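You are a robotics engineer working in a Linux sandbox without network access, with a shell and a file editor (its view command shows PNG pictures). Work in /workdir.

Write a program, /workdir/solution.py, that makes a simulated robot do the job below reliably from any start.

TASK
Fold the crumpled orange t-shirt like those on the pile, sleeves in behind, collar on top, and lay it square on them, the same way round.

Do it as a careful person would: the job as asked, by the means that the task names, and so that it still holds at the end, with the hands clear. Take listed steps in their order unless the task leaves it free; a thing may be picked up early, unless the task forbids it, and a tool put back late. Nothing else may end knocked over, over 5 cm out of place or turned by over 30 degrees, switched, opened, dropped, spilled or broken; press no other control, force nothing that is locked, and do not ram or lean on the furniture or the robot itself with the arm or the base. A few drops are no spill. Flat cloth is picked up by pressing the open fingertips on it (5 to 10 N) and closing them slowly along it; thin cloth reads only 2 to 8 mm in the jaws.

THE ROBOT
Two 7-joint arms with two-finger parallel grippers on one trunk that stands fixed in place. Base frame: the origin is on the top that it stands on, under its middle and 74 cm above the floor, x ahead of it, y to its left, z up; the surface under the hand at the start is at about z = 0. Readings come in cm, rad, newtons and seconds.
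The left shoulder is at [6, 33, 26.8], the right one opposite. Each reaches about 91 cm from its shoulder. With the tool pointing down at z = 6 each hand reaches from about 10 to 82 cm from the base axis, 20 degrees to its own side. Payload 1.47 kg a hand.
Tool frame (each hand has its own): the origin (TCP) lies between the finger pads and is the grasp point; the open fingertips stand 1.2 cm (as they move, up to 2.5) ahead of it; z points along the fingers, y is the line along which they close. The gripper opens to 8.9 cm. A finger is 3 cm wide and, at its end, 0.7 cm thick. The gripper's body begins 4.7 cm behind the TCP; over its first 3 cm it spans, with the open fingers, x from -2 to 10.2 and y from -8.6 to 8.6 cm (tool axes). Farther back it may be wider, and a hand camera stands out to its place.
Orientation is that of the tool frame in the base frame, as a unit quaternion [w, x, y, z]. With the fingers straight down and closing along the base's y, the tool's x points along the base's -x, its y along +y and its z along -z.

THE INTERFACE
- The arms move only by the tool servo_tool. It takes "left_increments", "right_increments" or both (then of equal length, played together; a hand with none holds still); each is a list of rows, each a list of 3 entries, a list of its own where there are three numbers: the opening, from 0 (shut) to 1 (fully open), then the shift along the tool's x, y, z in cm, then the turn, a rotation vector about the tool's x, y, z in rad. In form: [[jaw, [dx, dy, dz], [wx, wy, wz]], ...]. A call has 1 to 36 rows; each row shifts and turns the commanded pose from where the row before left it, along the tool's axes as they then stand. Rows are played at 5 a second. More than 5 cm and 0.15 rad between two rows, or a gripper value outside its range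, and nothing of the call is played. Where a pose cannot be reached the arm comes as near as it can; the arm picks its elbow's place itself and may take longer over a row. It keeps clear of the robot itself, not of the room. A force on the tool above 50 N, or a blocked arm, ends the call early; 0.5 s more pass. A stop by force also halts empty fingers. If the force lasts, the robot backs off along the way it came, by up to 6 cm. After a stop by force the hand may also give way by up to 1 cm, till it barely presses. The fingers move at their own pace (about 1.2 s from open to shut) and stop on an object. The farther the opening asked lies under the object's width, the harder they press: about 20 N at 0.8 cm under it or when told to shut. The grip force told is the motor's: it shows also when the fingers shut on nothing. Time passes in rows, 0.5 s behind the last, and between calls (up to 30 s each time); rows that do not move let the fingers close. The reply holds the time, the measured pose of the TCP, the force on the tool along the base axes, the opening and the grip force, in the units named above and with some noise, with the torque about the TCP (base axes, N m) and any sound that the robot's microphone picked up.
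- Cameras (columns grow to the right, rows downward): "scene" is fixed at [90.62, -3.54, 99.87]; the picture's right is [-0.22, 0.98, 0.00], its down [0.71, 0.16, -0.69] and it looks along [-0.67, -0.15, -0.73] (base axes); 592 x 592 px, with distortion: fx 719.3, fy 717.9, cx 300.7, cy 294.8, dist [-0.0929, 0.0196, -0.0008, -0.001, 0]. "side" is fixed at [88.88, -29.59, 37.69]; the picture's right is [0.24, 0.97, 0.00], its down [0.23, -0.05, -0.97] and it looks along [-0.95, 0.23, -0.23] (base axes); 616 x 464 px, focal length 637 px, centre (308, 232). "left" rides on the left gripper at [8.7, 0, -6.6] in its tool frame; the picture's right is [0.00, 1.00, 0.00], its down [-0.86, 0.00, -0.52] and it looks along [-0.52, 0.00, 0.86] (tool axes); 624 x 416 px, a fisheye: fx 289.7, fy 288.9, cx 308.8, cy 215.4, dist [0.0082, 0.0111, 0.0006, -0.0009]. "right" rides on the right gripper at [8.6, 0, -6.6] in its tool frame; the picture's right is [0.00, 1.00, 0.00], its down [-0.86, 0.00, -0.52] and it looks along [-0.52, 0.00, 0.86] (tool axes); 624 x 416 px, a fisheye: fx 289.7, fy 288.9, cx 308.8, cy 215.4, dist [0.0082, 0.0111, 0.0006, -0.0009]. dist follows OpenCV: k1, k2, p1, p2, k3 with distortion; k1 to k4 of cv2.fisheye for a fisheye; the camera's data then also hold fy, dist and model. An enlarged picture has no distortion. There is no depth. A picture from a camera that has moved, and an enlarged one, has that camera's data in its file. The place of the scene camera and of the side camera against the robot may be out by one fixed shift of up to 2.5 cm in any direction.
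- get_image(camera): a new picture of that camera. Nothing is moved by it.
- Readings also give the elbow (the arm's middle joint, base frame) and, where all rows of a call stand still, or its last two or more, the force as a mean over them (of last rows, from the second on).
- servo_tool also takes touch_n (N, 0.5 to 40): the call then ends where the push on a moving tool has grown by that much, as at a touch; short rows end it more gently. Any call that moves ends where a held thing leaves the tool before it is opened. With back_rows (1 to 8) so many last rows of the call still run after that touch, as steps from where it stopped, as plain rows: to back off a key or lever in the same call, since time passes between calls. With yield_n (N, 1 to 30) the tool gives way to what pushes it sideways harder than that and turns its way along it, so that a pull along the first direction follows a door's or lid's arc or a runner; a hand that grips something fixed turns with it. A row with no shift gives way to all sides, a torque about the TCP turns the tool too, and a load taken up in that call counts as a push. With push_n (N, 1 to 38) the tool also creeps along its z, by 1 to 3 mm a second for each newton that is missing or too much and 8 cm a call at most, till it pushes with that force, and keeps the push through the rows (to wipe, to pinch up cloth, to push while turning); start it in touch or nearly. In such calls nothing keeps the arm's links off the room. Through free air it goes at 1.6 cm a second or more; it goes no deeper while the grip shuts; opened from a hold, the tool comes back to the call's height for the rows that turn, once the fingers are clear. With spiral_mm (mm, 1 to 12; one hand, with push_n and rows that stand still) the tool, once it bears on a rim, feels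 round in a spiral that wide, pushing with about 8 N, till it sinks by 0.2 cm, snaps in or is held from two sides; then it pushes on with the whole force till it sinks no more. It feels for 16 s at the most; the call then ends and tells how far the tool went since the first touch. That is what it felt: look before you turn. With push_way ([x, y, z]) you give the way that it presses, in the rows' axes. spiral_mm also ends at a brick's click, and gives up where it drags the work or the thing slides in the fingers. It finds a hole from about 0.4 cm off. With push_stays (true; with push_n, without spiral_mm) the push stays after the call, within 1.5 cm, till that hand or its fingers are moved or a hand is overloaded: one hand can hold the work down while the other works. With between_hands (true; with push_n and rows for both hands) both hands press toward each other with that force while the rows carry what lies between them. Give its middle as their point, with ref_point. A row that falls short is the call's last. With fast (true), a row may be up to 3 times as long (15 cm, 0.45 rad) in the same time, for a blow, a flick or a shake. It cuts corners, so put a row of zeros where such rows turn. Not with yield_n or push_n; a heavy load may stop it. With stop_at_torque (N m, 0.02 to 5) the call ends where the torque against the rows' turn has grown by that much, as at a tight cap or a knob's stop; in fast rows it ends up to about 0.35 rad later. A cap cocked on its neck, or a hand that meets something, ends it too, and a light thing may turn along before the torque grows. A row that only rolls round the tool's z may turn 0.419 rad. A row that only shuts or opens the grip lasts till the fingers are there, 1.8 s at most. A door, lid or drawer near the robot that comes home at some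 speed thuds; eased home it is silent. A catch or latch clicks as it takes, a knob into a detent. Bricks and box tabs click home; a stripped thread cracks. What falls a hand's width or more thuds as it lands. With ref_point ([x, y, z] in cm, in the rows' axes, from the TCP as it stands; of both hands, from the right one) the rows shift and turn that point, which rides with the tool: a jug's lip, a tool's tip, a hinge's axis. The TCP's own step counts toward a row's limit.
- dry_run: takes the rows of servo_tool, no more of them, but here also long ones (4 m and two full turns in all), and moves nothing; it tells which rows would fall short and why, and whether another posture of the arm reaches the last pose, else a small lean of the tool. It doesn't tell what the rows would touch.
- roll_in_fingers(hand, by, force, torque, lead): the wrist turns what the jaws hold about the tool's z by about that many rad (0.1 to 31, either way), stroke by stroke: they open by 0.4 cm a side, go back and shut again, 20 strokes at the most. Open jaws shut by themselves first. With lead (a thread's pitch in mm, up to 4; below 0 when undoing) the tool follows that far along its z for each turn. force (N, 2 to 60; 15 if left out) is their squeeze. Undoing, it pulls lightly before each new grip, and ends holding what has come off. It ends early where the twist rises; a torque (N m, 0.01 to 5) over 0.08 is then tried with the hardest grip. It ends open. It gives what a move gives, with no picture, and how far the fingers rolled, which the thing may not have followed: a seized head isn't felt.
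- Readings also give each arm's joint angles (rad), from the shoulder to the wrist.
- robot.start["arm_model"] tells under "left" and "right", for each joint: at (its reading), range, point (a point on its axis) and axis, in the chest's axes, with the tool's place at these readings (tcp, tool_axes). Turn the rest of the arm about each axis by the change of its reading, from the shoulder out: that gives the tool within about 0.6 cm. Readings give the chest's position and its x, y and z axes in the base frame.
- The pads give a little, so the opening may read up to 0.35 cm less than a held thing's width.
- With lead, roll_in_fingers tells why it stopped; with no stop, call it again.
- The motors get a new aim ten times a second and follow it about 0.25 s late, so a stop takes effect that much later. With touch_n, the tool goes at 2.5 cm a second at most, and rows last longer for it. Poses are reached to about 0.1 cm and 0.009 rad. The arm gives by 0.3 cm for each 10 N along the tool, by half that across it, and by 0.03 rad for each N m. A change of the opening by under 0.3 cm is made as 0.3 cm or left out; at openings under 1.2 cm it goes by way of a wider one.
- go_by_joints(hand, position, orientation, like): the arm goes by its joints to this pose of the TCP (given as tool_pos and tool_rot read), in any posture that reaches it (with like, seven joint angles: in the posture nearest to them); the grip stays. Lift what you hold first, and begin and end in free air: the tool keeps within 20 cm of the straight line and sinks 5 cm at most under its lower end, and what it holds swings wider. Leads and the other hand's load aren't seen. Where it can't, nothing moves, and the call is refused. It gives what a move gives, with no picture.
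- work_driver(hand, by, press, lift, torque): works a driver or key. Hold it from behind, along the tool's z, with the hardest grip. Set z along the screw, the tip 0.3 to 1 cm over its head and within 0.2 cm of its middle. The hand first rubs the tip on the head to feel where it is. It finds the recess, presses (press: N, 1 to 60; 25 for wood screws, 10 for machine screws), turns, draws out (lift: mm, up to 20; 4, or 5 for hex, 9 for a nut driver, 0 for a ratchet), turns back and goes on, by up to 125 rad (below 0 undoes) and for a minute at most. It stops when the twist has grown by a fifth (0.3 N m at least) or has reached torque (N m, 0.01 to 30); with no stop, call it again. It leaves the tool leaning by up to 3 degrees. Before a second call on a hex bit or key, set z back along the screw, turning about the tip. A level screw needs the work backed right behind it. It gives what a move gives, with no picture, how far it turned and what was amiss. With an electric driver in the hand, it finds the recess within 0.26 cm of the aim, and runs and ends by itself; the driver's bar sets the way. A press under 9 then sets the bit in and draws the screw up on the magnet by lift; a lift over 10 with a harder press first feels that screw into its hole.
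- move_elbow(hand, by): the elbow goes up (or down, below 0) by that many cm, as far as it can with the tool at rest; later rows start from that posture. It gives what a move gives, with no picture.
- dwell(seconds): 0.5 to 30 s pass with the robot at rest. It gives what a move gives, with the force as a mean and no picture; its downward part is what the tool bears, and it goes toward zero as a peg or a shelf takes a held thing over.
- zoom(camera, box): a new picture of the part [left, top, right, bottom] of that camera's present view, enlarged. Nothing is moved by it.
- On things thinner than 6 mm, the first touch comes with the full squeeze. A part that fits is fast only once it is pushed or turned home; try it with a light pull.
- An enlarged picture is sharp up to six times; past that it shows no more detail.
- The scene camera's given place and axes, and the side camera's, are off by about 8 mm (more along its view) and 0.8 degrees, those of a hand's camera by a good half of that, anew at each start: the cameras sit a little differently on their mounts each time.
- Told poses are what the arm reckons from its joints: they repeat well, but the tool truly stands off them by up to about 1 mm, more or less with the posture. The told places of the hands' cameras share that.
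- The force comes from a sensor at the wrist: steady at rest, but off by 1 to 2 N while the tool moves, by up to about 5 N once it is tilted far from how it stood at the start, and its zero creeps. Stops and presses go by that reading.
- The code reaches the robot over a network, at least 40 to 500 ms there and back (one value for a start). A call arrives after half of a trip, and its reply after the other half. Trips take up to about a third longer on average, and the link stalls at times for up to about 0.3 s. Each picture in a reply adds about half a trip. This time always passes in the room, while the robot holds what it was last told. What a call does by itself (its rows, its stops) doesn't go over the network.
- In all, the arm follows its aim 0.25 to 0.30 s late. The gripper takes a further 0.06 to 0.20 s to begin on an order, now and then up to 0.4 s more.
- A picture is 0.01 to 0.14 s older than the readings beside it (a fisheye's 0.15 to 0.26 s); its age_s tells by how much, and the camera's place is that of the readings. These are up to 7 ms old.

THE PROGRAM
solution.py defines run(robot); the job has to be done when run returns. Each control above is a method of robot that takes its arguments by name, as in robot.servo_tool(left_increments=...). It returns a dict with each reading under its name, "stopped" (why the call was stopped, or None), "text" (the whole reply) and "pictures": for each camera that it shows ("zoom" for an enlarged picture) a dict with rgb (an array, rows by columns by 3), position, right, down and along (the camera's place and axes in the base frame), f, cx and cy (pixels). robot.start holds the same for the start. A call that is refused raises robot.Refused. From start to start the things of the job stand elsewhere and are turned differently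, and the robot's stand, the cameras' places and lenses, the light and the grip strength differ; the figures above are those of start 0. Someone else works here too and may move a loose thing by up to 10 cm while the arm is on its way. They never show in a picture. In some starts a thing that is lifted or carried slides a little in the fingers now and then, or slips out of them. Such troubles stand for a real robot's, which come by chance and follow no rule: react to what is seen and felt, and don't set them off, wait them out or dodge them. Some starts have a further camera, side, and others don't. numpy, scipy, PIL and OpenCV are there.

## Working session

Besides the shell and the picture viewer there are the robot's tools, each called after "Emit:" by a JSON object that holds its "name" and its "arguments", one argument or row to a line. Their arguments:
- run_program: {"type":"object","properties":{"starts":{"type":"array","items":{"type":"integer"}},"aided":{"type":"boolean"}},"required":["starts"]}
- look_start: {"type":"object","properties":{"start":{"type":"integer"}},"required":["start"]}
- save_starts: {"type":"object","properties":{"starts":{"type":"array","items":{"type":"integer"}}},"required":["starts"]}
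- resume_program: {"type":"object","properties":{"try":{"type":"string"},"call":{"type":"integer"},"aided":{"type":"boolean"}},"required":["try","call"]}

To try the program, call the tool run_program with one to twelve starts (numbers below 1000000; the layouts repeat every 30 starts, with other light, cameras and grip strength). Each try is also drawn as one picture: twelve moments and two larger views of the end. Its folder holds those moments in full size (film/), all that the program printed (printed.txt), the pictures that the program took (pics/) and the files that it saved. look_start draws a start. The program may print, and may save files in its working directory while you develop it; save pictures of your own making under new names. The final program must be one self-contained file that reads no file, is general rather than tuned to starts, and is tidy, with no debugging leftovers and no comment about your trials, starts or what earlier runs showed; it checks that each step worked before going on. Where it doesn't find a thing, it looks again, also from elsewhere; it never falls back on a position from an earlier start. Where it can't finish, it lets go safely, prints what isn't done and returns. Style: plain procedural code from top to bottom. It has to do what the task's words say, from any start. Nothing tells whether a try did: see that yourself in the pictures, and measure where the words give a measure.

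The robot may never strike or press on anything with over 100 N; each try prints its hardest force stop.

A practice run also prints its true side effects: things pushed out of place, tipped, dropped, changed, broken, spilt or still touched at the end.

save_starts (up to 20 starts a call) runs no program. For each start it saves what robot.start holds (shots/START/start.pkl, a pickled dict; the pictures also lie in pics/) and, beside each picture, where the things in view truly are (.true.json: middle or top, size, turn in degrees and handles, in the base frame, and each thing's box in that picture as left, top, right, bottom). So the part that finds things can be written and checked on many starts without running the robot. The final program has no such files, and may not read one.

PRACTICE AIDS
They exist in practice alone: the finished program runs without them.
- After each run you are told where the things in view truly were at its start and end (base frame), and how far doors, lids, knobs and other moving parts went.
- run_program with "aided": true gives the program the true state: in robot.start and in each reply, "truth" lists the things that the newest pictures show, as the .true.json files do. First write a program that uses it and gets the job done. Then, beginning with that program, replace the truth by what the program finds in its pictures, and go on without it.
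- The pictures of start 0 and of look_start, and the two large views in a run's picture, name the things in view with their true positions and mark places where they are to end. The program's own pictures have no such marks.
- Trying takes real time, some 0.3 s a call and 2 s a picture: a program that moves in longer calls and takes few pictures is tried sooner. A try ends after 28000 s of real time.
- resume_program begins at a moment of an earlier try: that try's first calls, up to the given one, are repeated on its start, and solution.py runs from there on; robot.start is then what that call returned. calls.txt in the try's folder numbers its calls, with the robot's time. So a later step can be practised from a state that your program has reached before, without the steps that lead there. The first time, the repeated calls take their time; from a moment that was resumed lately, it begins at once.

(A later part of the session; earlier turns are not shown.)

View /workdir/dev/a.png

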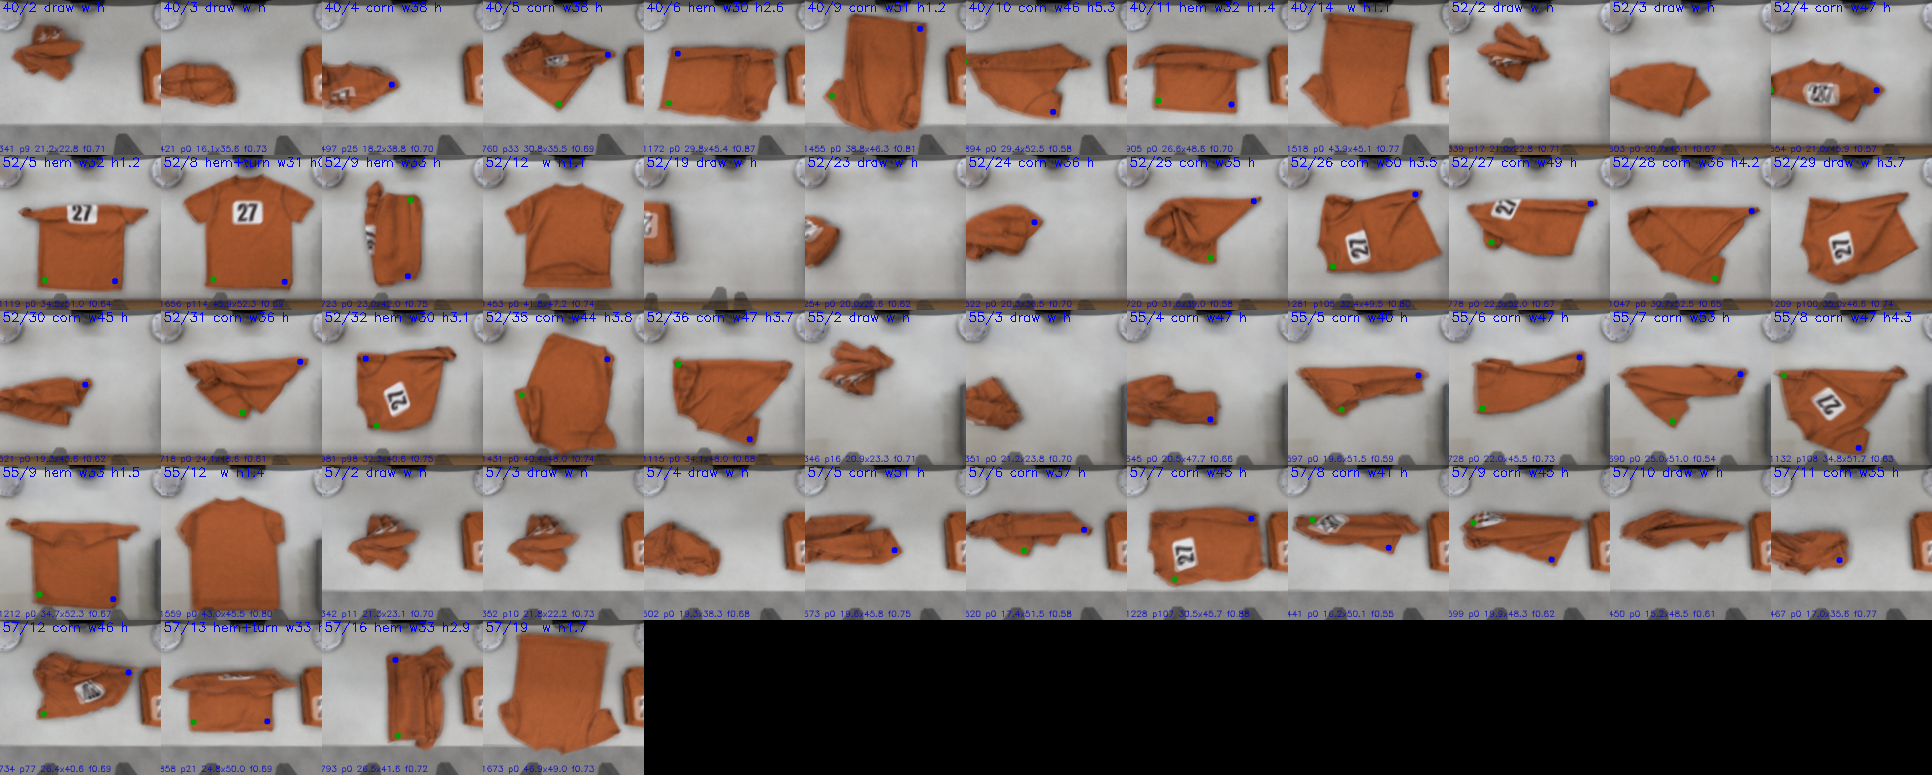

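```bash
cd /workdir; wc -l dev/p*.py; cat dev/p3_hands.py
```

```text
    94 dev/p0_041.py
    85 dev/p0_dev.py
   288 dev/p1_043.py
   288 dev/p1_044.py
   288 dev/p1_motion.py
   233 dev/p2_029.py
   271 dev/p2_043.py
   275 dev/p2_044.py
   217 dev/p2_old.py
   275 dev/p2_view.py
   242 dev/p3_029.py
   244 dev/p3_030.py
   244 dev/p3_036.py
   244 dev/p3_041.py
   251 dev/p3_043.py
   255 dev/p3_044.py
   255 dev/p3_hands.py
   185 dev/p3_old.py
   539 dev/p4_029.py
   556 dev/p4_030.py
   632 dev/p4_036.py
   650 dev/p4_041.py
   607 dev/p4_042.py
   641 dev/p4_043.py
   641 dev/p4_044.py
   606 dev/p4_e1.py
   464 dev/p4_foldhold.py
   363 dev/p4_old.py
   500 dev/p4_spread.py
   641 dev/p4_steps.py
    30 dev/piles.py
    15 dev/pl.py
    15 dev/pl2.py
 11134 total


LOOK = {"left": np.array([36, 15, 43.5, 0, 16, 0, 1.0]), "right": np.array([36, -15, 43.5, 360, 16, 0, 1.0])}
PARK = {"left": np.array([36, 42, 34, 20, 0, 0, 1.0]), "right": np.array([36, -42, 34, 340, 0, 0, 1.0])}
LOOK_POSTURE = [0.45, -0.1, 0, 1.45, 0.1, 2.0, -2.66]
RELEASE = 0.45  # how far the jaws open to let go of cloth
LEAN_CHANGES = np.mgrid[-50:51:5, -50:51:5].reshape(2, -1).T
# How far the entries of a route's corner may be changed to make room.
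FIXED, LEANING, FREE = (0,) * 7, (0, 0, 0, 0, 15, 15, 0), (8, 8, 4, 50, 25, 25, 0)


def upward(leans):
    """The direction from the fingertips to the wrist."""
    angles = np.radians(np.linalg.norm(leans, axis=-1, keepdims=True))
    return np.concatenate([np.radians(leans) * np.sinc(angles / np.pi), np.cos(angles)], -1)


def easy_lean(hand, tips, lean):
    """The lean nearest to the wanted one that keeps the wrist within reach and off foot, mast and board."""
    leans = np.asarray(lean, float) + LEAN_CHANGES
    wrists = tips + 28.5 * upward(leans)
    reach = wrists - W["arm"][hand]["points"][0]
    strains = [25 - np.hypot(reach[:, 0], reach[:, 1]), np.linalg.norm(reach, axis=1) - 67,
               13 - np.hypot(wrists[:, 0] + 3, wrists[:, 1]), wrists[:, 0] + 10 - W["walls"][1],
               np.linalg.norm(leans, axis=1) - 55]
    return leans[np.argmin(np.linalg.norm(LEAN_CHANGES, axis=1) + 20 * np.maximum(strains, 0).sum(0))]


def raised(pose, by):
    return changed(pose, z=pose[2] + by)


def grip_at(edge, inward, opening, height=0.0, margin=0.5):
    """A pinch across an edge: the outer finger comes down just inside it, the inner one stays put in closing."""
    return {"start": edge + (margin + opening / 2) * inward, "end": edge + (margin + opening) * inward,
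            "way": inward, "opening": opening, "height": height, "tilt": np.zeros(2)}


def scoop_at(edge, inward, opening, height, slant, steepest=25):
    """A grip on the edge of a stack of layers: the inner finger comes down on it, the outer one on the table."""
    grip = grip_at(edge, inward, opening, height, -0.6 - abs(slant) / 40)
    grip = swivelled(dict(grip, end=grip["end"] - 0.6 * inward), slant)
    return dict(grip, tilt=-min(10 + 15 * height, steepest) * grip["way"], steepest=steepest)


def grip_round(place, way, opening):
    """A pinch that closes evenly on a place."""
    return {"start": place, "end": place, "way": way, "opening": opening, "height": 0.3, "tilt": np.zeros(2)}


def swivelled(grip, angle):
    """The same pinch with its closing direction turned."""
    way = heading(bearing(grip["way"]) + angle)
    return dict(grip, way=way, end=grip["start"] + np.linalg.norm(grip["end"] - grip["start"]) * way)


def station_poses(hand, stations, yaw):
    """Poses with shut jaws for stations [x, y, z, turn from the yaw, wanted lean x, lean y]."""
    return [np.r_[s[:3], yaw + s[3], easy_lean(hand, s[:3], s[4:]), 0] for s in np.array(stations, float)]


def grip_routes(hand, grip, stations):
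    """Ways to come down on a grip, shut the jaws and take the cloth through the stations."""
    carried, options = np.array(station_poses(hand, stations, 0)), []
    for yaw in (bearing(grip["way"]) - 90) % 180 + np.array([-180, 0, 180, 360]):
        if abs(yaw - bearing(grip["start"] - foot(hand)) - 180) > 200:
            continue
        tilt = np.zeros((2, 4 + len(carried), 7))
        tilt[0, 1:4, 4:6], tilt[1, 4:, 3] = 10 * heading(yaw), carried[:, 3] / 20
        ways = np.concatenate([leeway(FREE, LEANING, FIXED, FIXED, *[LEANING] * len(carried)), tilt])
        lean = easy_lean(hand, np.r_[grip["start"], 0], grip["tilt"]) @ heading(yaw) * heading(yaw)
        down = np.r_[grip["start"], grip["height"] + 0.8, yaw, lean, grip["opening"] / FULL_OPENING]
        over, shut = raised(down, 9), changed(down, xy=grip["end"], lean=lean + grip["tilt"], jaw=0)
        between = (pose_of(hand) + over) / 2
        for cost, via in ((0, between), (0.1, changed(between, xy=(36, 22 * SIDE[hand]), z=32, yaw=yaw, lean=0))):
            options.append((np.vstack([via, over, down, shut, carried + [0, 0, 0, yaw, 0, 0, 0]]), ways,
                            cost + lean @ lean / 600))
    return options


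def aside_routes(hand, count):
    """Ways for a hand that has nothing to do: staying where it is, or going out of the way."""
    return [([pose] * count, leeway(*[FIXED] * count), cost) for pose, cost in ((pose_of(hand), 0), (PARK[hand], 0.1))]


def plan(grips, stations, cost=0.0):
    """The best routes for the hands that have a grip; a hand with none keeps out of the way."""
    count = 4 + len(next(iter(stations.values())))
    chosen = choose({hand: grip_routes(hand, grips[hand], stations[hand]) if hand in grips
                     else aside_routes(hand, count) for hand in HANDS})
    log("  plan %s room %.1f cost %.1f" % (list(grips), chosen["room"], chosen["cost"] + cost), chosen["explain"], "tilts", [int(np.hypot(*chosen["routes"][h][2, 4:6])) for h in grips])  #DEV
    return dict(chosen, grips=grips, cost=chosen["cost"] + cost)


def best_plan(tries):
    """The cheapest plan that leaves room, out of tries (cost, grips, stations), or None. Missed grips cost extra."""
    best = None
    tries = [(cost + 3 * sum(hand in grips and np.linalg.norm(grips[hand]["start"] - place) < 3
                             for hand, place in W["missed"]), grips, stations) for cost, grips, stations in tries]
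    for cost, grips, stations in sorted(tries, key=lambda each: each[0])[:20]:
        if best and best["cost"] < cost + 1.5:
            break
        chosen = plan(grips, stations, cost)
        if chosen["room"] > 0.3 and (best is None or chosen["cost"] < best["cost"]):
            best = chosen
    return best


def plan_on(stations):
    """Routes that take the hands, as they stand, through further stations."""
    chosen = choose({hand: [(station_poses(hand, stations[hand], pose_of(hand)[3]),
                             leeway(*[LEANING] * len(stations[hand])), 0)] for hand in HANDS})
    log("  plan on %.1f" % chosen["room"], chosen["explain"])  #DEV
    return chosen


def holding(hand):
    return W["jaw"][hand] < 0.05 and W["now"][hand + "_finger_gap"] > 0.13


def come_down(routes, hands):
    """Sets the open fingertips just over the cloth. False if they don't get there."""
    corner = {hand: 1.5 * np.sin(np.radians(np.hypot(*routes[hand][2, 4:6]))) for hand in hands}
    return (move({hand: routes[hand][:2] for hand in HANDS}, step=9, turn=16, fast=True) and
            move({hand: [raised(routes[hand][2], corner[hand] + by) for by in (1.5, 0)] for hand in hands}, step=4))


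def closing_poses(hand, route):
    """Poses that close the jaws along the cloth from where they press on it."""
    down = pose_of(hand)
    shares = np.linspace(0, 1 - 1.4 / FULL_OPENING / route[2][6], 4)[1:]
    shift = np.r_[(route[3] - route[2])[:2], 0, 0, 0, 0, -down[6]]
    return [down + share * shift + [0.01 * k, 0, 0, 0, 0, 0, 0] for k, share in enumerate(np.r_[shares, 1, 1, 1], 1)]


def scooping_poses(hand, grip):
    """Poses that keep the inner finger on a stack of layers while the outer one gathers them from the table up."""
    down, poses = pose_of(hand), []
    stack = max(down[2] - 1.5 * np.sin(np.radians(np.hypot(*down[4:6]))) - 0.1, 0)
    for opening in np.r_[np.linspace(grip["opening"], 1.6, 5), 0, 0, 0]:
        span = max(opening, 1.2)
        tilt = np.arcsin(min(stack / (span + 0.7), np.sin(np.radians(grip["steepest"]))))
        inward = (grip["opening"] - span * np.cos(tilt)) / 2
        poses.append(np.r_[down[:2] + inward * grip["way"], down[2] - span / 2 * np.sin(tilt), down[3],
                           down[4:6] - np.degrees(tilt) * grip["way"], opening / FULL_OPENING])
    return poses


def pinch(chosen):
    """Presses the open fingertips on the cloth and closes them along it. True if all the hands have cloth."""
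    routes, hands = chosen["routes"], list(chosen["grips"])
    W["slipped"], stacked = False, chosen["grips"][hands[0]]["tilt"].any()
    if come_down(routes, hands):
        move({hand: pose_of(hand) for hand in hands}, rows=7 if stacked or routes[hands[0]][2, 2] > 3 else 3, push_n=7)
        if stacked:
            move({hand: scooping_poses(hand, chosen["grips"][hand]) for hand in hands})
        else:
            move({hand: closing_poses(hand, routes[hand]) for hand in hands}, push_n=7)
    empty = [(hand, chosen["grips"][hand]["start"]) for hand in hands if not holding(hand)]
    W["missed"] = W["missed"] + empty if empty else []
    return not empty


def carry(chosen, first=0, last=None, **pace):
    """Takes the cloth through some of the plan's stations, with the leans set anew for the arms' present postures.

    False if the robot stopped short, or if the lift has left the arms in postures with no room to go on."""
    ahead = {hand: route[4 + first:] for hand, route in chosen["routes"].items()}
    anew = choose({hand: [(route, leeway(*[LEANING if hand in chosen["grips"] else FIXED] * len(route)), 0)]
                   for hand, route in ahead.items()})
    log("  plan carry %.1f" % anew["room"], anew["explain"])  #DEV
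    if first and anew["room"] < -3:
        return False
    for hand in HANDS:
        ahead[hand][:] = anew["routes"][hand]
    return move({hand: chosen["routes"][hand][4:][first:last] for hand in chosen["grips"]}, **pace)


def let_go(wipes, rise=0.0):
    """Opens the jaws of some hands and lifts them off the cloth, each stroking its edge flat along a vector."""
    options, steps = {}, ((0.2, 0), (0.45, 0), (0.7, 0.1), (0.9, 0.5), (1, 1.8), (1, 4.5), (1, 8))
    for hand in HANDS:
        here = changed(pose_of(hand), jaw=max(W["jaw"][hand], RELEASE))
        route = [here + np.r_[share * np.asarray(wipes.get(hand, (0, 0))), up + min(2 * share, 1) * rise, 0, 0, 0, 0]
                 for share, up in steps]
        ways = np.zeros((4, len(steps), 7))
        ways[0, :, 0] = ways[1, :, 1] = [0, 0, 0, 0.3, 1, 2, 3]
        ways[2, :, 4] = ways[3, :, 5] = [0, 1, 2, 4, 7, 10, 15]
        options[hand] = [(route, ways, 0)] if hand in wipes else aside_routes(hand, len(steps))[:1]
    chosen = choose(options)
    log("  plan release %.1f" % chosen["room"], chosen["explain"])  #DEV
    move({hand: chosen["routes"][hand] for hand in wipes})


def go_look():
    """Brings both hands to where their cameras overlook the table."""
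    for _ in range(3):
        options = {}
        for hand in HANDS:
            here, goal, side = pose_of(hand), LOOK[hand], SIDE[hand]
            middle = (here + goal) / 2
            firsts = [changed((3 * here + goal) / 4, z=max(here[2], 18)), changed(here, xy=(36, 20 * side), z=24, lean=0),
                      changed(here, xy=(30, 52 * side), z=26, lean=0)]
            seconds = [middle, changed(middle, xy=(36, 20 * side), z=32), changed(goal, xy=(36, 35 * side), z=30)]
            options[hand] = [([a, b, goal], leeway(FREE, FREE, FIXED), 0.1 * (i + j))
                             for i, a in enumerate(firsts) for j, b in enumerate(seconds)]
        chosen = choose(options)
        log("  back %.1f" % chosen["room"], chosen["explain"])  #DEV
        legs = 3 if chosen["room"] > 0 else 1
        if move({hand: chosen["routes"][hand][:legs] for hand in HANDS}, step=9, turn=18, fast=True) and legs == 3:
            break
    for hand in HANDS:
        if abs(joints(hand)[2]) > 0.25 or np.linalg.norm(pose_of(hand) - LOOK[hand]) > 6:
            turn = orientation(LOOK[hand])[0]
            try:
                W["now"] = W["robot"].go_by_joints(
                    hand=hand, position=(LOOK[hand][:3] - turn.apply(FINGERTIPS)).tolist(),
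                    orientation=np.roll(turn.as_quat(), 1).tolist(), like=LOOK_POSTURE)
            except W["robot"].Refused:
                pass


def look():
    go_look()
    return [take_picture(hand) for hand in HANDS]


def look_down_on(place):
    """Two pictures from above a place, taken by the nearer hand; None if it can't get there."""
    hand, other = HANDS if place[1] > 0 else HANDS[::-1]
    options = []
    for yaw in range(-60, 421, 30):
        way = heading(yaw)
        a, b = (np.r_[place + 6 * way + k * normal(way), 37, yaw, 16 * way, 1] for k in (6, -6))
        via = changed((pose_of(hand) + a) / 2, xy=(36, 0.8 * place[1]))
        options.append(([via, a, b], leeway(FREE, FIXED, FIXED), abs(yaw - pose_of(hand)[3]) / 200))
    chosen = choose({hand: options, other: aside_routes(other, 3)})
    log("  pile look %.1f" % chosen["room"], chosen["explain"], chosen["routes"][hand][1].round())  #DEV
    pictures = []
    for legs in (slice(0, 2), slice(2, 3)):
        routes = {each: chosen["routes"][each][legs] for each in HANDS}
        if chosen["room"] < 0 or not move(routes, step=9, turn=18, fast=True):
            return None
        W["now"] = W["robot"].dwell(seconds=0.5)
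        pictures.append(take_picture(hand))
    return pictures


def look_at_pile(near):
    """Measures the pile from above; None if none is seen near that place."""
    pictures = look_down_on(near)
    pile = pictures and measure_pile(pictures, near)
    log("pile", pile and {k: np.round(v, 2).tolist() for k, v in pile.items() if k not in ("rough", "mask")})  #DEV
    pictures and keep("pile", show(top_view(pictures[0], pile["top"] if pile else 4)[0], near))  #DEV
    return pile
```

```bash
cd /workdir; cat dev/p4_steps.py
```

```text
SIDE_FOLDS = np.array([8.2, 9.7])  # how far from the middle the sides are folded, at the hem and at the collar
COLLAR_HALF = 24.1  # from the collar to where the strip is folded in half
ASIDE = np.array([(30.0, 38), (30, -38), (5, -58), (5, 58)])  # further places to look at
STEPS = 50  # at the most; each is a look at the shirt and the handling that follows from it


def begin(robot):
    """Notes the robot's state and turns the hands toward the table, well back from anything ahead."""
    W.update(robot=robot, now=robot.start, walls=[-18, 200], things=np.array([[200, 0, 0, 1.0]]))
    W.update(stage="open", shirt=None, held=[], missed=[], turned=None, lifts=0, hangs=0, hem_holds=0)
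    W.update(home=None, slid_out=False)
    W["jaw"] = {hand: min(1.0, robot.start[hand + "_finger_gap"] / FULL_OPENING) for hand in HANDS}
    learn_arms(robot.start)
    move({"left": changed(pose_of("left"), xy=(36, 16), z=33, jaw=1),
          "right": changed(pose_of("right"), xy=(36, min(-22, pose_of("right")[1])), z=33, jaw=1)}, step=9, fast=True)
    move({hand: changed(pose_of(hand), yaw=LOOK[hand][3]) for hand in HANDS}, step=14, turn=24, fast=True)


def note_things(pile, clutter):
    """Keeps the pile and the clutter in mind, as obstacles and as the bounds of the room for folding."""
    W.update(pile=pile, clutter=clutter, rim_seen=0)
    stack = [np.r_[pile["middle"] + a * pile["along"] + b * normal(pile["along"]), 0, pile["top"]]
             for a in (-8, 0, 8) for b in (-7, 0, 7)]
    W["things"] = np.array(stack + [np.r_[place, z, 3.5] for place in clutter for z in (4, 11)])
    y, radius = W["things"][:, 1], W["things"][:, 3] + 0.5 + 0.3 * W["things"][:, 2]
    W["span"] = (y + radius)[y < 0].max(initial=-45), (y - radius)[y > 0].min(initial=45)


def survey():
    """Finds the end of the table, the clutter and the pile. False if there is no pile to be seen."""
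    views = [top_view(picture, 0.5) for picture in look()]
    W["end"], W["board"] = find_table_end(views)
    W["walls"] = [-200, W["end"]] if W["board"] else [-18, 200]
    log("end", W["end"], W["board"])  #DEV
    cloth = np.any([orange(view) & seen for view, seen in views], 0) & (PLACES[..., 0] < W["end"] - 1)
    places = sorted((PLACES[part].mean(0) for part in blobs(cloth, 40)), key=lambda place: -abs(place[1]))
    for place in places + list(ASIDE):
        pile = look_at_pile(place)
        if pile and np.linalg.norm(pile["middle"] - place) > 9:
            pile = look_at_pile(pile["middle"])
        if pile:
            note_things(dict(pile, **pile["rough"], top=pile["top"] + 1), find_clutter(views))
            return True
        go_look()
    return False


def look_for_shirt():
    """The shirt as it lies on the table, or None. Unless it was taken to the pile, it is sought to the sides too."""
    views = [top_view(picture, 0.5) for picture in look()]
    if pile_has_moved(views):
        log("PILE MOVED?")  #DEV
        pile = look_at_pile(W["pile"]["middle"])
        go_look()
        if pile:
            note_things(dict(W["pile"], **pile["rough"]), W["clutter"])
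    cloth = find_cloth(views)
    dev_look(views, cloth)  #DEV
    for place in ASIDE:
        if cloth is None and W["stage"] != "on pile":
            pictures = look_down_on(place)
            cloth = pictures and find_cloth([top_view(picture, 0.5) for picture in pictures], 70)
            go_look()
    return cloth


def middle_for(width):
    """The y nearest to the robot's middle at which something that wide lies clear of the pile and the clutter."""
    low, high = W["span"][0] + width / 2, W["span"][1] - width / 2
    return min(max(0, low), high) if W["pile"]["middle"][1] > 0 else max(min(0, high), low)


def out_of_bounds(place):
    """How far a place lies past where the fingers can press on the table."""
    return max(0.0, place[0] - W["end"] + (3.0 if W["board"] else 1.0))


def draw_out(spots, height=0.3):
    """Lifts the shirt by one of the spots (cost, place, way) so that it hangs free, and lays it out lengthwise."""
    log("OP draw_out")  #DEV
    x, low, high = min(W["end"] - 15, 37), max(W["span"][0] + 6, -38), min(W["span"][1] - 5, 17)
    tries = []
    for cost, place, way in spots:
        for hand, start, end in (("right", high, low), ("left", low + 10, high)):
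            for k, turn in enumerate((0, 45, -45, 90)):
                grip = dict(grip_round(place, heading(bearing(way) + turn), 5), height=height)
                stations = [[*(place + 4 * unit([x - place[0], 0])), 12 + 5 * height, 0, 0, 0], [x, start, 56, 0, 0, 0],
                            [x - 1, (start + end) / 2, 28, 0, 0, 0], [x - 2, end, 2, 0, 0, 0]]
                tries.append((cost + 0.2 * k + 2 * (hand == "left"), {hand: grip}, {hand: stations}))
    chosen = best_plan(tries)
    if chosen:
        if pinch(chosen) and carry(chosen, 0, 2) and carry(chosen, 2):
            W.update(held=[pose_of(hand)[:2] for hand in chosen["grips"]], lifts=W["lifts"] + 1, hangs=0)
        let_go(dict.fromkeys(chosen["grips"], (0, 0)))
    return chosen is not None


def level_stations(path, width, turn=0.0):
    """Stations for two level hands `width` apart, whose middle follows a path of (x, y, z, turn, wanted lean x)."""
    return {hand: [[*((x, y) + SIDE[hand] * width / 2 * heading(90 + angle)), z, turn + angle, lean, 0]
                   for x, y, z, angle, lean in path] for hand in HANDS}


def lifting_try(cost, grips, top, onward=()):
    """A try at lifting the cloth by two grips, which turn about their middle till they are level at the top.

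    The grips are also to suit the path that is to follow from there."""
    left, right = (grips[hand]["end"] for hand in HANDS)
    turn, width = (90 - bearing(left - right) + 180) % 360 - 180, 0.96 * np.linalg.norm(left - right) - 1
    path = [(*((left + right) / 2 * (1 - share) + share * np.array(top[:2])), height * top[2], (turned - 1) * turn, 0)
            for share, turned, height in ((0.12, 0.08, 0.25), (0.55, 0.55, 0.65))]
    path.append((*top, 0, -15 if top[0] > 30 else 15))
    return cost + max(abs(turn) - 100, 0) / 8, grips, level_stations(path + list(onward), width, turn)


def hang_up(chosen):
    """Lifts the cloth and draws the hands apart until it is taut. Gives their distance, or None without a hold."""
    if not (pinch(chosen) and carry(chosen, 0, 3)):
        let_go(dict.fromkeys(HANDS, (0, 0)))
        return None
    step = np.array([0, (54 - pose_of("left")[1] + pose_of("right")[1]) / 2, 0, 0, 0, 0, 0])
    if not W["slipped"] and step[1] > 0:
        move({hand: pose_of(hand) + SIDE[hand] * step for hand in HANDS}, step=0.5, touch_n=2.5)
    log("stretched", pose_of("left")[1] - pose_of("right")[1], truth_now())  #DEV
    return pose_of("left")[1] - pose_of("right")[1]


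def lay_down(routes, wipe=(0, 0), **pace):
    move(routes, **pace)
    W["held"] = [pose_of(hand)[:2] for hand in HANDS]
    let_go(dict.fromkeys(HANDS, wipe))


def lay_short(width):
    """Lays down what hangs between the hands so that its lower part lies flat, and all of it within reach."""
    y = middle_for(width + 4)
    near = max(16, 6 + np.sqrt(max(20 ** 2 - max(33 - abs(y) - width / 2, 0) ** 2, 0)))
    far = min(W["end"] - 4.5, near + 33)
    path = [(far, y, 35, 0, -15), (near + 3, y, 38 - far + near, 0, 0), (near, y, 2, 0, 10)]
    lay_down(plan_on(level_stations(path, width - 1.2))["routes"])


def from_last_hold(corners):
    """How far each corner lies from where the hands let go last."""
    held = np.linspace(W["held"][0], W["held"][-1], 30)
    return [np.linalg.norm(held - tip, axis=1).min() for tip, _, _ in corners]


def hang_by_corners(corners):
    """Hangs the shirt by a corner that was held last and the one that hung lowest, and lays it down again.

    After a hold by the hem it takes both far corners instead, so that the hem hangs free and unfolds."""
    log("OP corners")  #DEV
    away, tries = from_last_hold(corners), []
    fresh = [np.linalg.norm(tip - W["held"], axis=1).min() > 7.5 for tip, _, _ in corners]
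    for i, (a, a_inward, a_share) in enumerate(corners):
        for k, (b, b_inward, b_share) in enumerate(corners):
            apart, (near, far) = np.linalg.norm(a - b), sorted((away[i], away[k]))
            worth = (near / 2 if W["hem_holds"] else far - near / 2) + 0.35 * apart - 40 * (a_share + b_share)
            top = (min(W["end"] - 6, 46), middle_for(apart + 4), 47)
            for turn in (0, 45, -45) if apart > 18 and (fresh[i] or fresh[k]) else ():
                way = heading(bearing(a - b) + 90 + turn)
                grips = {"left": grip_round(a + 2.6 * a_inward, way, 4.5), "right": grip_round(b + 2.6 * b_inward, way, 4.5)}
                tries.append(lifting_try(abs(turn) / 60 - worth, grips, top))
    chosen = best_plan(tries)
    width = chosen and hang_up(chosen)
    if width:
        lay_short(width)
    W["hangs"] += 1
    return chosen is not None


def hem_grips(cloth, left, right):
    """Ways to pinch a hem just inside its two corners, square to it or aslant, as (cost, grips)."""
    along, grips = way_into(cloth, left, right), {}
    for hand, corner in zip(HANDS, (left, right)):
        out = SIDE[hand] * unit(left - right)
        inside = corner + 4 * along - 4 * out
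        place = inside + (min(edge_along(cloth["depth"], inside, out), 6) - 1.9) * out
        edge = place - min(edge_along(cloth["depth"], place, -along), 7) * along
        farther = out_of_bounds(edge + 0.5 * along) / max(-along[0], 0.2)
        if value_at(cloth["depth"], [inside])[0] < 0.3 or farther > 3.5:
            return []
        grips[hand] = grip_at(edge, along, 3.4, 0, 0.5 + farther)
    inward = np.sign(normal(along) @ (right - left))
    return [(slant / 30, {hand: swivelled(grips[hand], SIDE[hand] * inward * slant) for hand in HANDS})
            for slant in (0, 30, 55)]


def collar_side():
    """The sign of x toward which the flat shirt's collar has to lie: it is turned over on its way to the pile."""
    return -np.sign(W["pile"]["along"][0])


def long_path():
    """The path of the hem's middle that lays the whole shirt out, with its collar to that side."""
    y, far = middle_for(SLEEVE_SPAN), min(W["end"] + (-3.3 if W["board"] else 4), 56)
    if collar_side() > 0:
        top, hem = np.array([far, y]), np.array([10.5, 0.3 * y])
    else:
        hem = np.array([np.clip(W["end"] - 6.5, 49, 56), y])
        top = np.array([max(hem[0] - 45, 7), y])
    angle = bearing(collar_side() * (top - hem))
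    return [(*top, 45, angle, -15 * collar_side()), (*(0.36 * top + 0.64 * hem), 16.5, angle, 0), (*hem, 2, angle, 0)]


def print_shows():
    """Whether the hands' cameras see white on the shirt's chest, which lies on the table already."""
    left, right = (pose_of(hand)[:2] for hand in HANDS)
    along = collar_side() * normal(unit(right - left))
    chest = {"middle": (left + right) / 2 + 15.5 * along, "along": along, "width": 14, "length": 12}
    cells, areas = (beyond_box(chest, PLACES) < 0) & (PLACES[..., 0] < W["end"] - 1.2), []
    for hand in HANDS:
        view, seen = top_view(take_picture(hand), 0.5)
        keep("face", show(view * seen[..., None])[100:350, 175:465])  #DEV
        white = (view[..., 2] > 0.6 * view[..., 0]) & (view[..., 0] > 0.55)
        areas.append((white & seen & cells).sum() * CELL ** 2)
    log("face", areas, truth_now())  #DEV
    return max(areas) > 4


def sideways_path(sign, turn):
    """The path that turns the hem and puts it down toward +y or -y, with the shirt beside it."""
    x, y = min(W["end"] - (7 if W["board"] else 4), 49) - 16, 4 * sign - 2
    return [(x + 4, 0, 40, 0, 0), (x + 2, y - 7 * sign, 47, turn / 2, 0), (x, y - 13 * sign, 40, turn, 0),
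            (x, y - 12 * sign, 14, turn, 0), (x, y, 2, turn, 0)]


def turn_about(width, side):
    """Puts the hem down sideways, so that the hands can change corners. False if there is no room for that.

    `side` is the sign of x toward which the shirt lay from its hem when it was gripped, as the hands stand now."""
    plans = [dict(plan_on(level_stations(sideways_path(sign, -90 * sign * side), width - 1.2)), sign=sign) for sign in (1, -1)]
    chosen = min(plans, key=lambda each: each["cost"] - 0.5 * each["sign"])
    if chosen["room"] > 0.3:
        log("OP turn about")  #DEV
        lay_down(chosen["routes"])
        out, ahead = unit(W["held"][1] - W["held"][0]), np.array([0, chosen["sign"]])
        W["turned"] = (W["held"][1] + 2 * out + ahead, W["held"][0] - 2 * out + ahead)
    return chosen["room"] > 0.3


def lying_side(grips):
    """The sign of x toward which the cloth lies from two grips on its hem, once they are turned level."""
    return np.sign(grips["left"]["way"] @ normal(grips["right"]["end"] - grips["left"]["end"]))


def hang_by_hem(cloth, pairs):
    """Hangs the shirt by its hem, at one of the pairs (cost, left corner, right corner), and lays it out on its front.

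    Where that would bring the print on top, it is put down for the hands to change corners instead."""
    log("OP hem", len(pairs))  #DEV
    path, tries = long_path(), []
    top = (min(path[0][0], W["end"] - 1), path[0][1], 50)
    front_up, back_up = cloth["print"] > 60, cloth["print"] < 6 and cloth["area"] > 1250
    for cost, left, right in pairs:
        for more, grips in hem_grips(cloth, left, right):
            side = lying_side(grips)
            if front_up if side == collar_side() else back_up:
                tries += [lifting_try(cost + more + 4, grips, (36, 0, 50), sideways_path(sign, -90 * sign * side)[1:3])
                          for sign in (1, -1)]
            else:
                tries.append(lifting_try(cost + more, grips, top, path[1:]))
    chosen = best_plan(tries)
    width = chosen and hang_up(chosen)
    if width and (W["slipped"] or abs(width - 32) > 3.5):
        lay_short(width)
        W["hem_holds"] = 0
    elif width:
        W.update(hem_holds=W["hem_holds"] + 1, hangs=0)
        side = lying_side(chosen["grips"])
        if not ((front_up if side == collar_side() else back_up) and turn_about(width, side)):
            routes = plan_on(level_stations(path, width - 0.6))["routes"]
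            move({hand: routes[hand][:2] for hand in HANDS}, step=4)
            if not (print_shows() and turn_about(width, side)):
                lay_down({hand: routes[hand][2:] for hand in HANDS}, step=3)
    return chosen is not None


def open_further(cloth, corners, hems):
    """Takes the next step toward a shirt that lies flat on its front."""
    turned, W["turned"] = W["turned"], None
    if turned and hang_by_hem(cloth, [(0, *turned)]):
        return
    if hems:
        _, a, b = hems[0]
        laid_well = np.linalg.norm(a - b) > 30.5 and W["hem_holds"] < (4 if cloth["print"] > 60 else 3)
        if (laid_well or not W["hem_holds"]) and hang_by_hem(cloth, [(0, a, b), (0, b, a)]):
            return
    corners = [corner for corner in corners if not out_of_bounds(corner[0] + 2 * corner[1])]
< truncated lines 293-348 >
..., ends.round(1), edges.round(1).tolist(), side_edges(cloth, shirt, -1, BODY_ROWS).round(1).tolist())  #DEV
    straight = np.abs(np.polyval(line, rows) - edges).max() < 1.8
    return ends if straight and np.abs(ends - SIDE_FOLDS - 0.4).max() < 3.5 else None


def middle_across(cloth, place, way):
    """The middle between the cloth's edges, level with a place."""
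    left, right = (edge_along(cloth["depth"], place, sign * normal(way)) for sign in (1, -1))
    return place + (left - right) / 2 * normal(way)


def side_tries(cloth, middle, way, path, cost):
    """Tries at gripping both edges of a strip level with a place, and taking them along a path.

    Each row of the path holds x, y and z, and the hands' lean along the way."""
    signs = {hand: SIDE[hand] * np.sign(way[0]) for hand in HANDS}
    outs = {hand: signs[hand] * normal(way) for hand in HANDS}
    edges = {hand: middle + edge_along(cloth["depth"], middle, outs[hand]) * outs[hand] for hand in HANDS}
    half = np.linalg.norm(edges["left"] - edges["right"]) / 2 - 1.6
    cost, tries = cost + 5 * max(out_of_bounds(edge) for edge in edges.values()), []
    for slants, outward in (((0, 0), 15), ((0, 0), 10), ((25, 0), 15), ((0, 25), 15), ((25, 25), 15), ((25, 25), 10)):
        grips = {hand: scoop_at(edges[hand], -outs[hand], 2.8, 0.3, signs[hand] * slant)
                 for hand, slant in zip(HANDS, slants)}
        stations = {hand: [[*((x, y) + half * out), z, 0, *(outward * out + forward * way)] for x, y, z, forward in path]
                    for hand, out in outs.items()}
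        tries.append((cost + sum(slants) / 12.5 + (15 - outward) / 3, grips, stations))
    return tries


def fold_in_half(cloth, strip):
    """Folds the strip's hem half onto its collar half. False if there is no room for that."""
    way, tries = strip["along"], []
    crease = middle_across(cloth, strip["middle"] + (strip["length"] / 2 - COLLAR_HALF) * way, way)
    shoulders = middle_across(cloth, crease + 15 * way, way)
    to_hem = min(edge_along(cloth["depth"], crease + k * normal(way), -way) for k in (6, -6))
    for spare in (2.2, 3, 4, 5.5, 7):
        reach = to_hem - spare
        start = middle_across(cloth, crease - reach * way, way)
        end = crease + (reach - 3) * unit(shoulders - crease)
        path = [(*(start + ahead * (end - start)), up * reach + z, forward)
                for ahead, up, z, forward in ((0.12, 0.55, 1, 15), (0.45, 0.8, 1, 35), (0.8, 0.55, 2, 45), (1, 0, 3.5, 48))]
        tries += side_tries(cloth, start, way, path, spare)
    chosen = best_plan(tries)
    if chosen:
        log("  half", [chosen["routes"][hand][2:, 3:6].round().tolist() for hand in HANDS])  #DEV
        if pinch(chosen) and carry(chosen, 0, 2, step=3):
            carry(chosen, 2, step=3)
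        out = unit((pose_of("left") - pose_of("right"))[:2])
        slope = max(abs(tool_turn(hand).apply([0, 1, 0])[2]) for hand in HANDS)
        let_go({hand: 0.3 * SIDE[hand] * out for hand in HANDS}, RELEASE * FULL_OPENING / 2 * slope)
    return chosen is not None


def crease_tries(cloth, start, way, path):
    """Tries at gripping a packet's crease near both its ends, and taking it along a path.

    Each row of the path holds x, y and z, the turn of the way, and the hands' lean along it."""
    tries = []
    for slant in (0, 20, 40):
        grips, stations = {}, {}
        for hand in HANDS:
            sign = SIDE[hand] * np.sign(way[0])
            out, inside = sign * normal(way), start + 2 * way
            inside = inside + (edge_along(cloth["depth"], inside, out) - 2.6) * out
            edge = inside - edge_along(cloth["depth"], inside, -way) * way
            grips[hand] = scoop_at(edge, way, 3.4, 1.0, -sign * slant, 12)
            half, stations[hand] = (grips[hand]["end"] - start) @ out, []
            for k, (x, y, z, turn, forward) in enumerate(path):
                aside, ahead = heading(bearing(out) + turn), heading(bearing(way) + turn)
                stations[hand].append([*((x, y) + half * aside), z, turn + min(k / 2, 1) * sign * slant,
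                                       *(15 * aside + forward * ahead)])
        tries.append((slant / 10, grips, stations))
    return tries


def put_on_pile(cloth, packet):
    """Lifts the folded shirt by its crease and lays it on the pile, collar first and front up. False without room."""
    pile = W["pile"]
    way, onward, level = packet["along"], -pile["along"], pile["top"]
    free = packet["length"] - 2.8
    start = middle_across(cloth, packet["middle"] + (packet["length"] / 2 - free) * way, way)
    turn = (bearing(onward) - bearing(way) + 180) % 360 - 180
    end = pile["middle"] + (packet["length"] / 2 - 2.4) * onward
    over, high = end - (free + 1.2) * onward, level + free + 6
    log("  free %.1f of %.1f" % (free, packet["length"]), "turn", turn)  #DEV
    path = [(*(start + 0.2 * free * way), 0.55 * free + 1, 0, 0), (*(start + 0.75 * free * way), free + 1, 0, 10),
            (*(start + 0.9 * free * way), high, 0, 10), (max(over[0], 28), (start[1] + over[1]) / 2, high, turn / 2, 10),
            (*over, high - 2, turn, 10), (*over, level + free + 1.5, turn, 15),
            (*(end - 0.8 * free * onward), level + 0.82 * free + 1.5, turn, 25),
            (*(end - 0.35 * free * onward), level + 0.45 * free + 2.5, turn, 45), (*end, level + 4, turn, 52)]
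    chosen = best_plan(crease_tries(cloth, start, way, path))
    if chosen is None:
        return False
    log("  place", [chosen["routes"][hand][[2, 3, 6, -1], 3:6].round().tolist() for hand in HANDS])  #DEV
    held = pinch(chosen)
    if held and all(carry(chosen, *legs, step=3.5) and not W["slipped"] for legs in ((0, 3), (3, 5))):
        if carry(chosen, 5, step=2.5):
            move({hand: raised(pose_of(hand), -2.5) for hand in HANDS}, step=0.5, touch_n=2)
    elif held:
        move({hand: chosen["routes"][hand][6:2:-1] for hand in HANDS}, step=3)
    let_go(dict.fromkeys(HANDS, 2.5 * onward), 1.0)
    return True


def push_pile(goal, axis):
    """Pushes the pile by its lowest shirt, with two open fingers, till it stands level with a goal and square to it."""
    pile = W["pile"]
    hand, other = HANDS if pile["middle"][1] > 0 else HANDS[::-1]
    way = max((heading(bearing(goal["along"]) + turn) for turn in (0, 90, 180, 270)),
              key=lambda each: each[axis] * (goal["middle"] - pile["middle"])[axis])
    shift = (goal["middle"] - pile["middle"]) @ way * way
    if shift @ way < 1.5:
        return True
    touch = pile["middle"] - (1.7 + pile["length" if abs(way @ pile["along"]) > 0.7 else "width"] / 2) * way
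    touch[1] += 1.5 * SIDE[hand] * (axis == 0)  # leaves the wrist more room beside its own shoulder
    options, tilt = [], np.zeros((1, 7, 7))
    tilt[0, 1:, 4:6] = 4 * way
    for yaw in bearing(way) % 180 + np.array([-180, 0, 180, 360]):
        down = np.r_[touch - 2.5 * way, 0.3, yaw, -12 * way, 0.9]
        clear = changed(down, xy=touch + shift - 2 * way)
        route = [changed((pose_of(hand) + down) / 2, z=28), raised(down, 14), down, changed(down, xy=touch),
                 changed(down, xy=touch + shift), clear, raised(clear, 13)]
        options.append((route, np.concatenate([leeway(FREE, LEANING, *[FIXED] * 4, LEANING), tilt]),
                        abs(yaw - pose_of(hand)[3]) / 200))
    note_things(dict(pile, top=-9), W["clutter"])
    chosen = choose({hand: options, other: aside_routes(other, 7)})
    log("  plan slide %.1f" % chosen["room"], chosen["explain"], chosen["routes"][hand][2].round())  #DEV
    routes = chosen["routes"]
    pushed = chosen["room"] > 0 and move({each: routes[each][:2] for each in HANDS}, step=9, turn=18, fast=True)
    if pushed:
        move({hand: raised(routes[hand][2], 6)})
        move({hand: raised(routes[hand][2], -2)}, step=0.5, touch_n=3)
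        height = pose_of(hand)[2] + 0.4
        pushed = height < 1.2 and move({hand: [changed(pose, z=height) for pose in routes[hand][2:5]]}, step=1.2)
        move({hand: pose_of(hand) + routes[hand][5:] - routes[hand][4]})
    note_things(dict(pile, middle=pile["middle"] + pushed * shift), W["clutter"])
    return pushed


def slide_pile(place, axes):
    """Slides the pile to a place, along one of the base's axes and then the other. Gives its last measure, or None."""
    seen = None
    for axis in axes:
        for _ in range(3):
            pushed = push_pile(dict(W["home"], middle=place), axis)
            seen = look_at_pile(W["pile"]["middle"])
            if seen:
                note_things(dict(W["pile"], **{key: seen[key] for key in ("middle", "along")}), W["clutter"])
            if pushed:
                break
    return seen


def fetch_pile():
    """Measures the pile anew, and slides it out if only one arm reaches it where it stands. False if it isn't seen."""
    pile = look_at_pile(W["pile"]["middle"])
    if pile and (abs(pile["middle"][1]) > 46 or pile["middle"][0] < 24):
        note_things(pile, W["clutter"])
        W.update(home=W["home"] or pile, slid_out=True)
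        x, y = pile["middle"]
        pile = slide_pile(np.array([max(x, min(31, W["end"] - 23.5)), np.clip(y, -33, 33)]), (0, 1))
    if pile:
        note_things(pile, W["clutter"])
    return pile is not None


def return_pile():
    """Slides the pile back to where it stood, clear of the arm's foot. Gives its last measure, or None."""
    x, y = W["home"]["middle"]
    W["slid_out"] = False
    return slide_pile(np.array([x, np.sign(y) * max(abs(y), min(abs(y) + 2.5, 55))]), (1, 0))


def put_away():
    """Lays the folded shirt on the pile. False if that can't be done from where they lie."""
    if not fetch_pile():
        return False
    cloth = find_cloth([top_view(picture, 1.2) for picture in look()])
    return cloth is not None and put_on_pile(cloth, box_of(cloth["mask"], W["shirt"]["along"]))


def is_square(seen, pile):
    """Whether the pile, seen with the shirt on it, still is a rectangle of its size with nothing sticking out."""
    seen and log("  square? growth %.1f %.1f fill %.2f out %.1f" % (seen["length"] - pile["length"], seen["width"] - pile["width"], seen["fill"], seen["juts"]))  #DEV
    return (seen is not None and seen["length"] < pile["length"] + 3 and seen["width"] < pile["width"] + 2.7
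            and seen["fill"] > 0.85 and seen["juts"] < 1.6)


def lies_neatly(seen, pile):
    """Whether the shirt lies square on the pile and the same way round, with its whole print showing in the middle."""
    if not is_square(seen, pile):
        return False
    axes = np.array([pile["along"], normal(pile["along"])])
    growth = np.array([seen["length"] - pile["length"], seen["width"] - pile["width"]])
    edges = np.abs(axes @ (seen["middle"] - pile["middle"])) + growth / 2
    mark = axes @ (seen["mark"] - pile["mark"])
    log("  neat? edges", edges.round(1), "mark", mark.round(1), "rise %.1f turn %.0f" % (seen["top"] - pile["top"], np.degrees(np.arccos(min(1, seen["rough"]["along"] @ pile["rough"]["along"])))))  #DEV
    return (edges.max() < 2.4 and -1.5 < mark[0] < 5 and abs(mark[1]) < 2.8
            and seen["rough"]["along"] @ pile["rough"]["along"] > 0.98)


def check_pile(steps_left):
    """Looks at the shirt on the pile, and takes it off again unless it lies there neatly. True if it does."""
    pile = W["pile"]
    seen = look_at_pile(pile["middle"])
    if seen and seen["top"] < pile["top"] + 1:
        W["stage"] = "open"
        return False
    neat = lies_neatly(seen, pile)
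    if W["slid_out"]:
        neat = is_square(return_pile(), pile) and neat
    if not neat and steps_left > 11:
        go_look()
        middle, along = W["pile"]["middle"], W["pile"]["along"]
        draw_out([(k, middle + (5 - 4 * k) * along, along) for k in range(3)], pile["top"] + 2)
    return neat


def is_packet(cloth, box):
    log("  packet? out %.1f" % sticks_out(cloth["mask"], box))  #DEV
    return (18.6 < box["width"] < 23 and 20.8 < box["length"] < 26 and box["fill"] > 0.86
            and sticks_out(cloth["mask"], box) < 1.4)


def is_strip(box):
    return 18 < box["width"] < 24 and 41.5 < box["length"] < 50 and box["fill"] > 0.8


def fold_further(cloth):
    """Checks what the last step of folding has left, and takes the next one, or that one again where the grip missed.

    False if the shirt doesn't lie as it should."""
    stage, shirt = W["stage"], W["shirt"]
    box = box_of(cloth["mask"], shirt["along"])
    if stage in ("halved", "on pile") and is_packet(cloth, box):
        W["stage"] = "on pile"
        return put_away()
    if stage in ("both sides", "halved") and is_strip(box):
        W["stage"] = "halved"
        return fold_in_half(cloth, box)
    ends = first_fold(cloth, shirt) if stage in ("one side", "both sides") and box["width"] > 26 else None
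    W["stage"] = "both sides"
    return ends is not None and fold_side(cloth, shirt, -1, *(SIDE_FOLDS + np.clip(SIDE_FOLDS + 0.4 - ends, -1, 1)))


def next_step(cloth):
    """Takes the next step toward a folded shirt on the pile. A fold that went wrong is opened and begun again."""
    may_fold = len(W["missed"]) < 5
    if may_fold and W["stage"] != "open" and fold_further(cloth):
        return
    W["stage"] = "open"
    if W["slid_out"]:
        return_pile()
        return
    corners = find_corners(cloth)
    hems = find_hems(cloth, corners)
    shirt = measure_flat(cloth, *hems[0][1:]) if may_fold and hems and cloth["print"] < 6 else None
    if shirt and shirt["along"][0] * collar_side() > 0.93 and fold_side(cloth, shirt, 1, *SIDE_FOLDS):
        W.update(stage="one side", shirt=shirt, held=[], lifts=0, hangs=0, hem_holds=0)
    else:
        open_further(cloth, corners, hems)


def fold_and_stack():
    """Works on the shirt step by step. Gives what is not done, or None."""
    for steps_left in range(STEPS, 0, -1):
        cloth = look_for_shirt()
        if W["stage"] == P.get("stop"): return  #DEV
        if cloth:
            next_step(cloth)
        elif W["stage"] != "on pile":
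            return "the shirt is nowhere to be seen"
        elif check_pile(steps_left):
            return None
        elif steps_left <= 11 and W["stage"] == "on pile":
            return "the shirt lies on the pile, but not neatly"
    return "the shirt is not folded and on the pile"


def run(robot):
    try:
        if dev_setup(robot): return dev_resume()  #DEV
        robot = Counting(robot)  #DEV
        begin(robot)
        undone = fold_and_stack() if survey() else "the pile of folded shirts was not found"
        if W["slid_out"]:
            return_pile()
    except robot.Refused as refusal:
        undone = "the robot refused a call (%s)" % refusal
        let_go(dict.fromkeys(HANDS, (0, 0)))
    go_look()
    if W["home"] and np.linalg.norm(W["pile"]["middle"] - W["home"]["middle"]) > 4.5:
        print("Not done: the pile is not back in its place.")
    print("Not done: %s." % undone if undone else "The shirt lies folded on the pile.")
```

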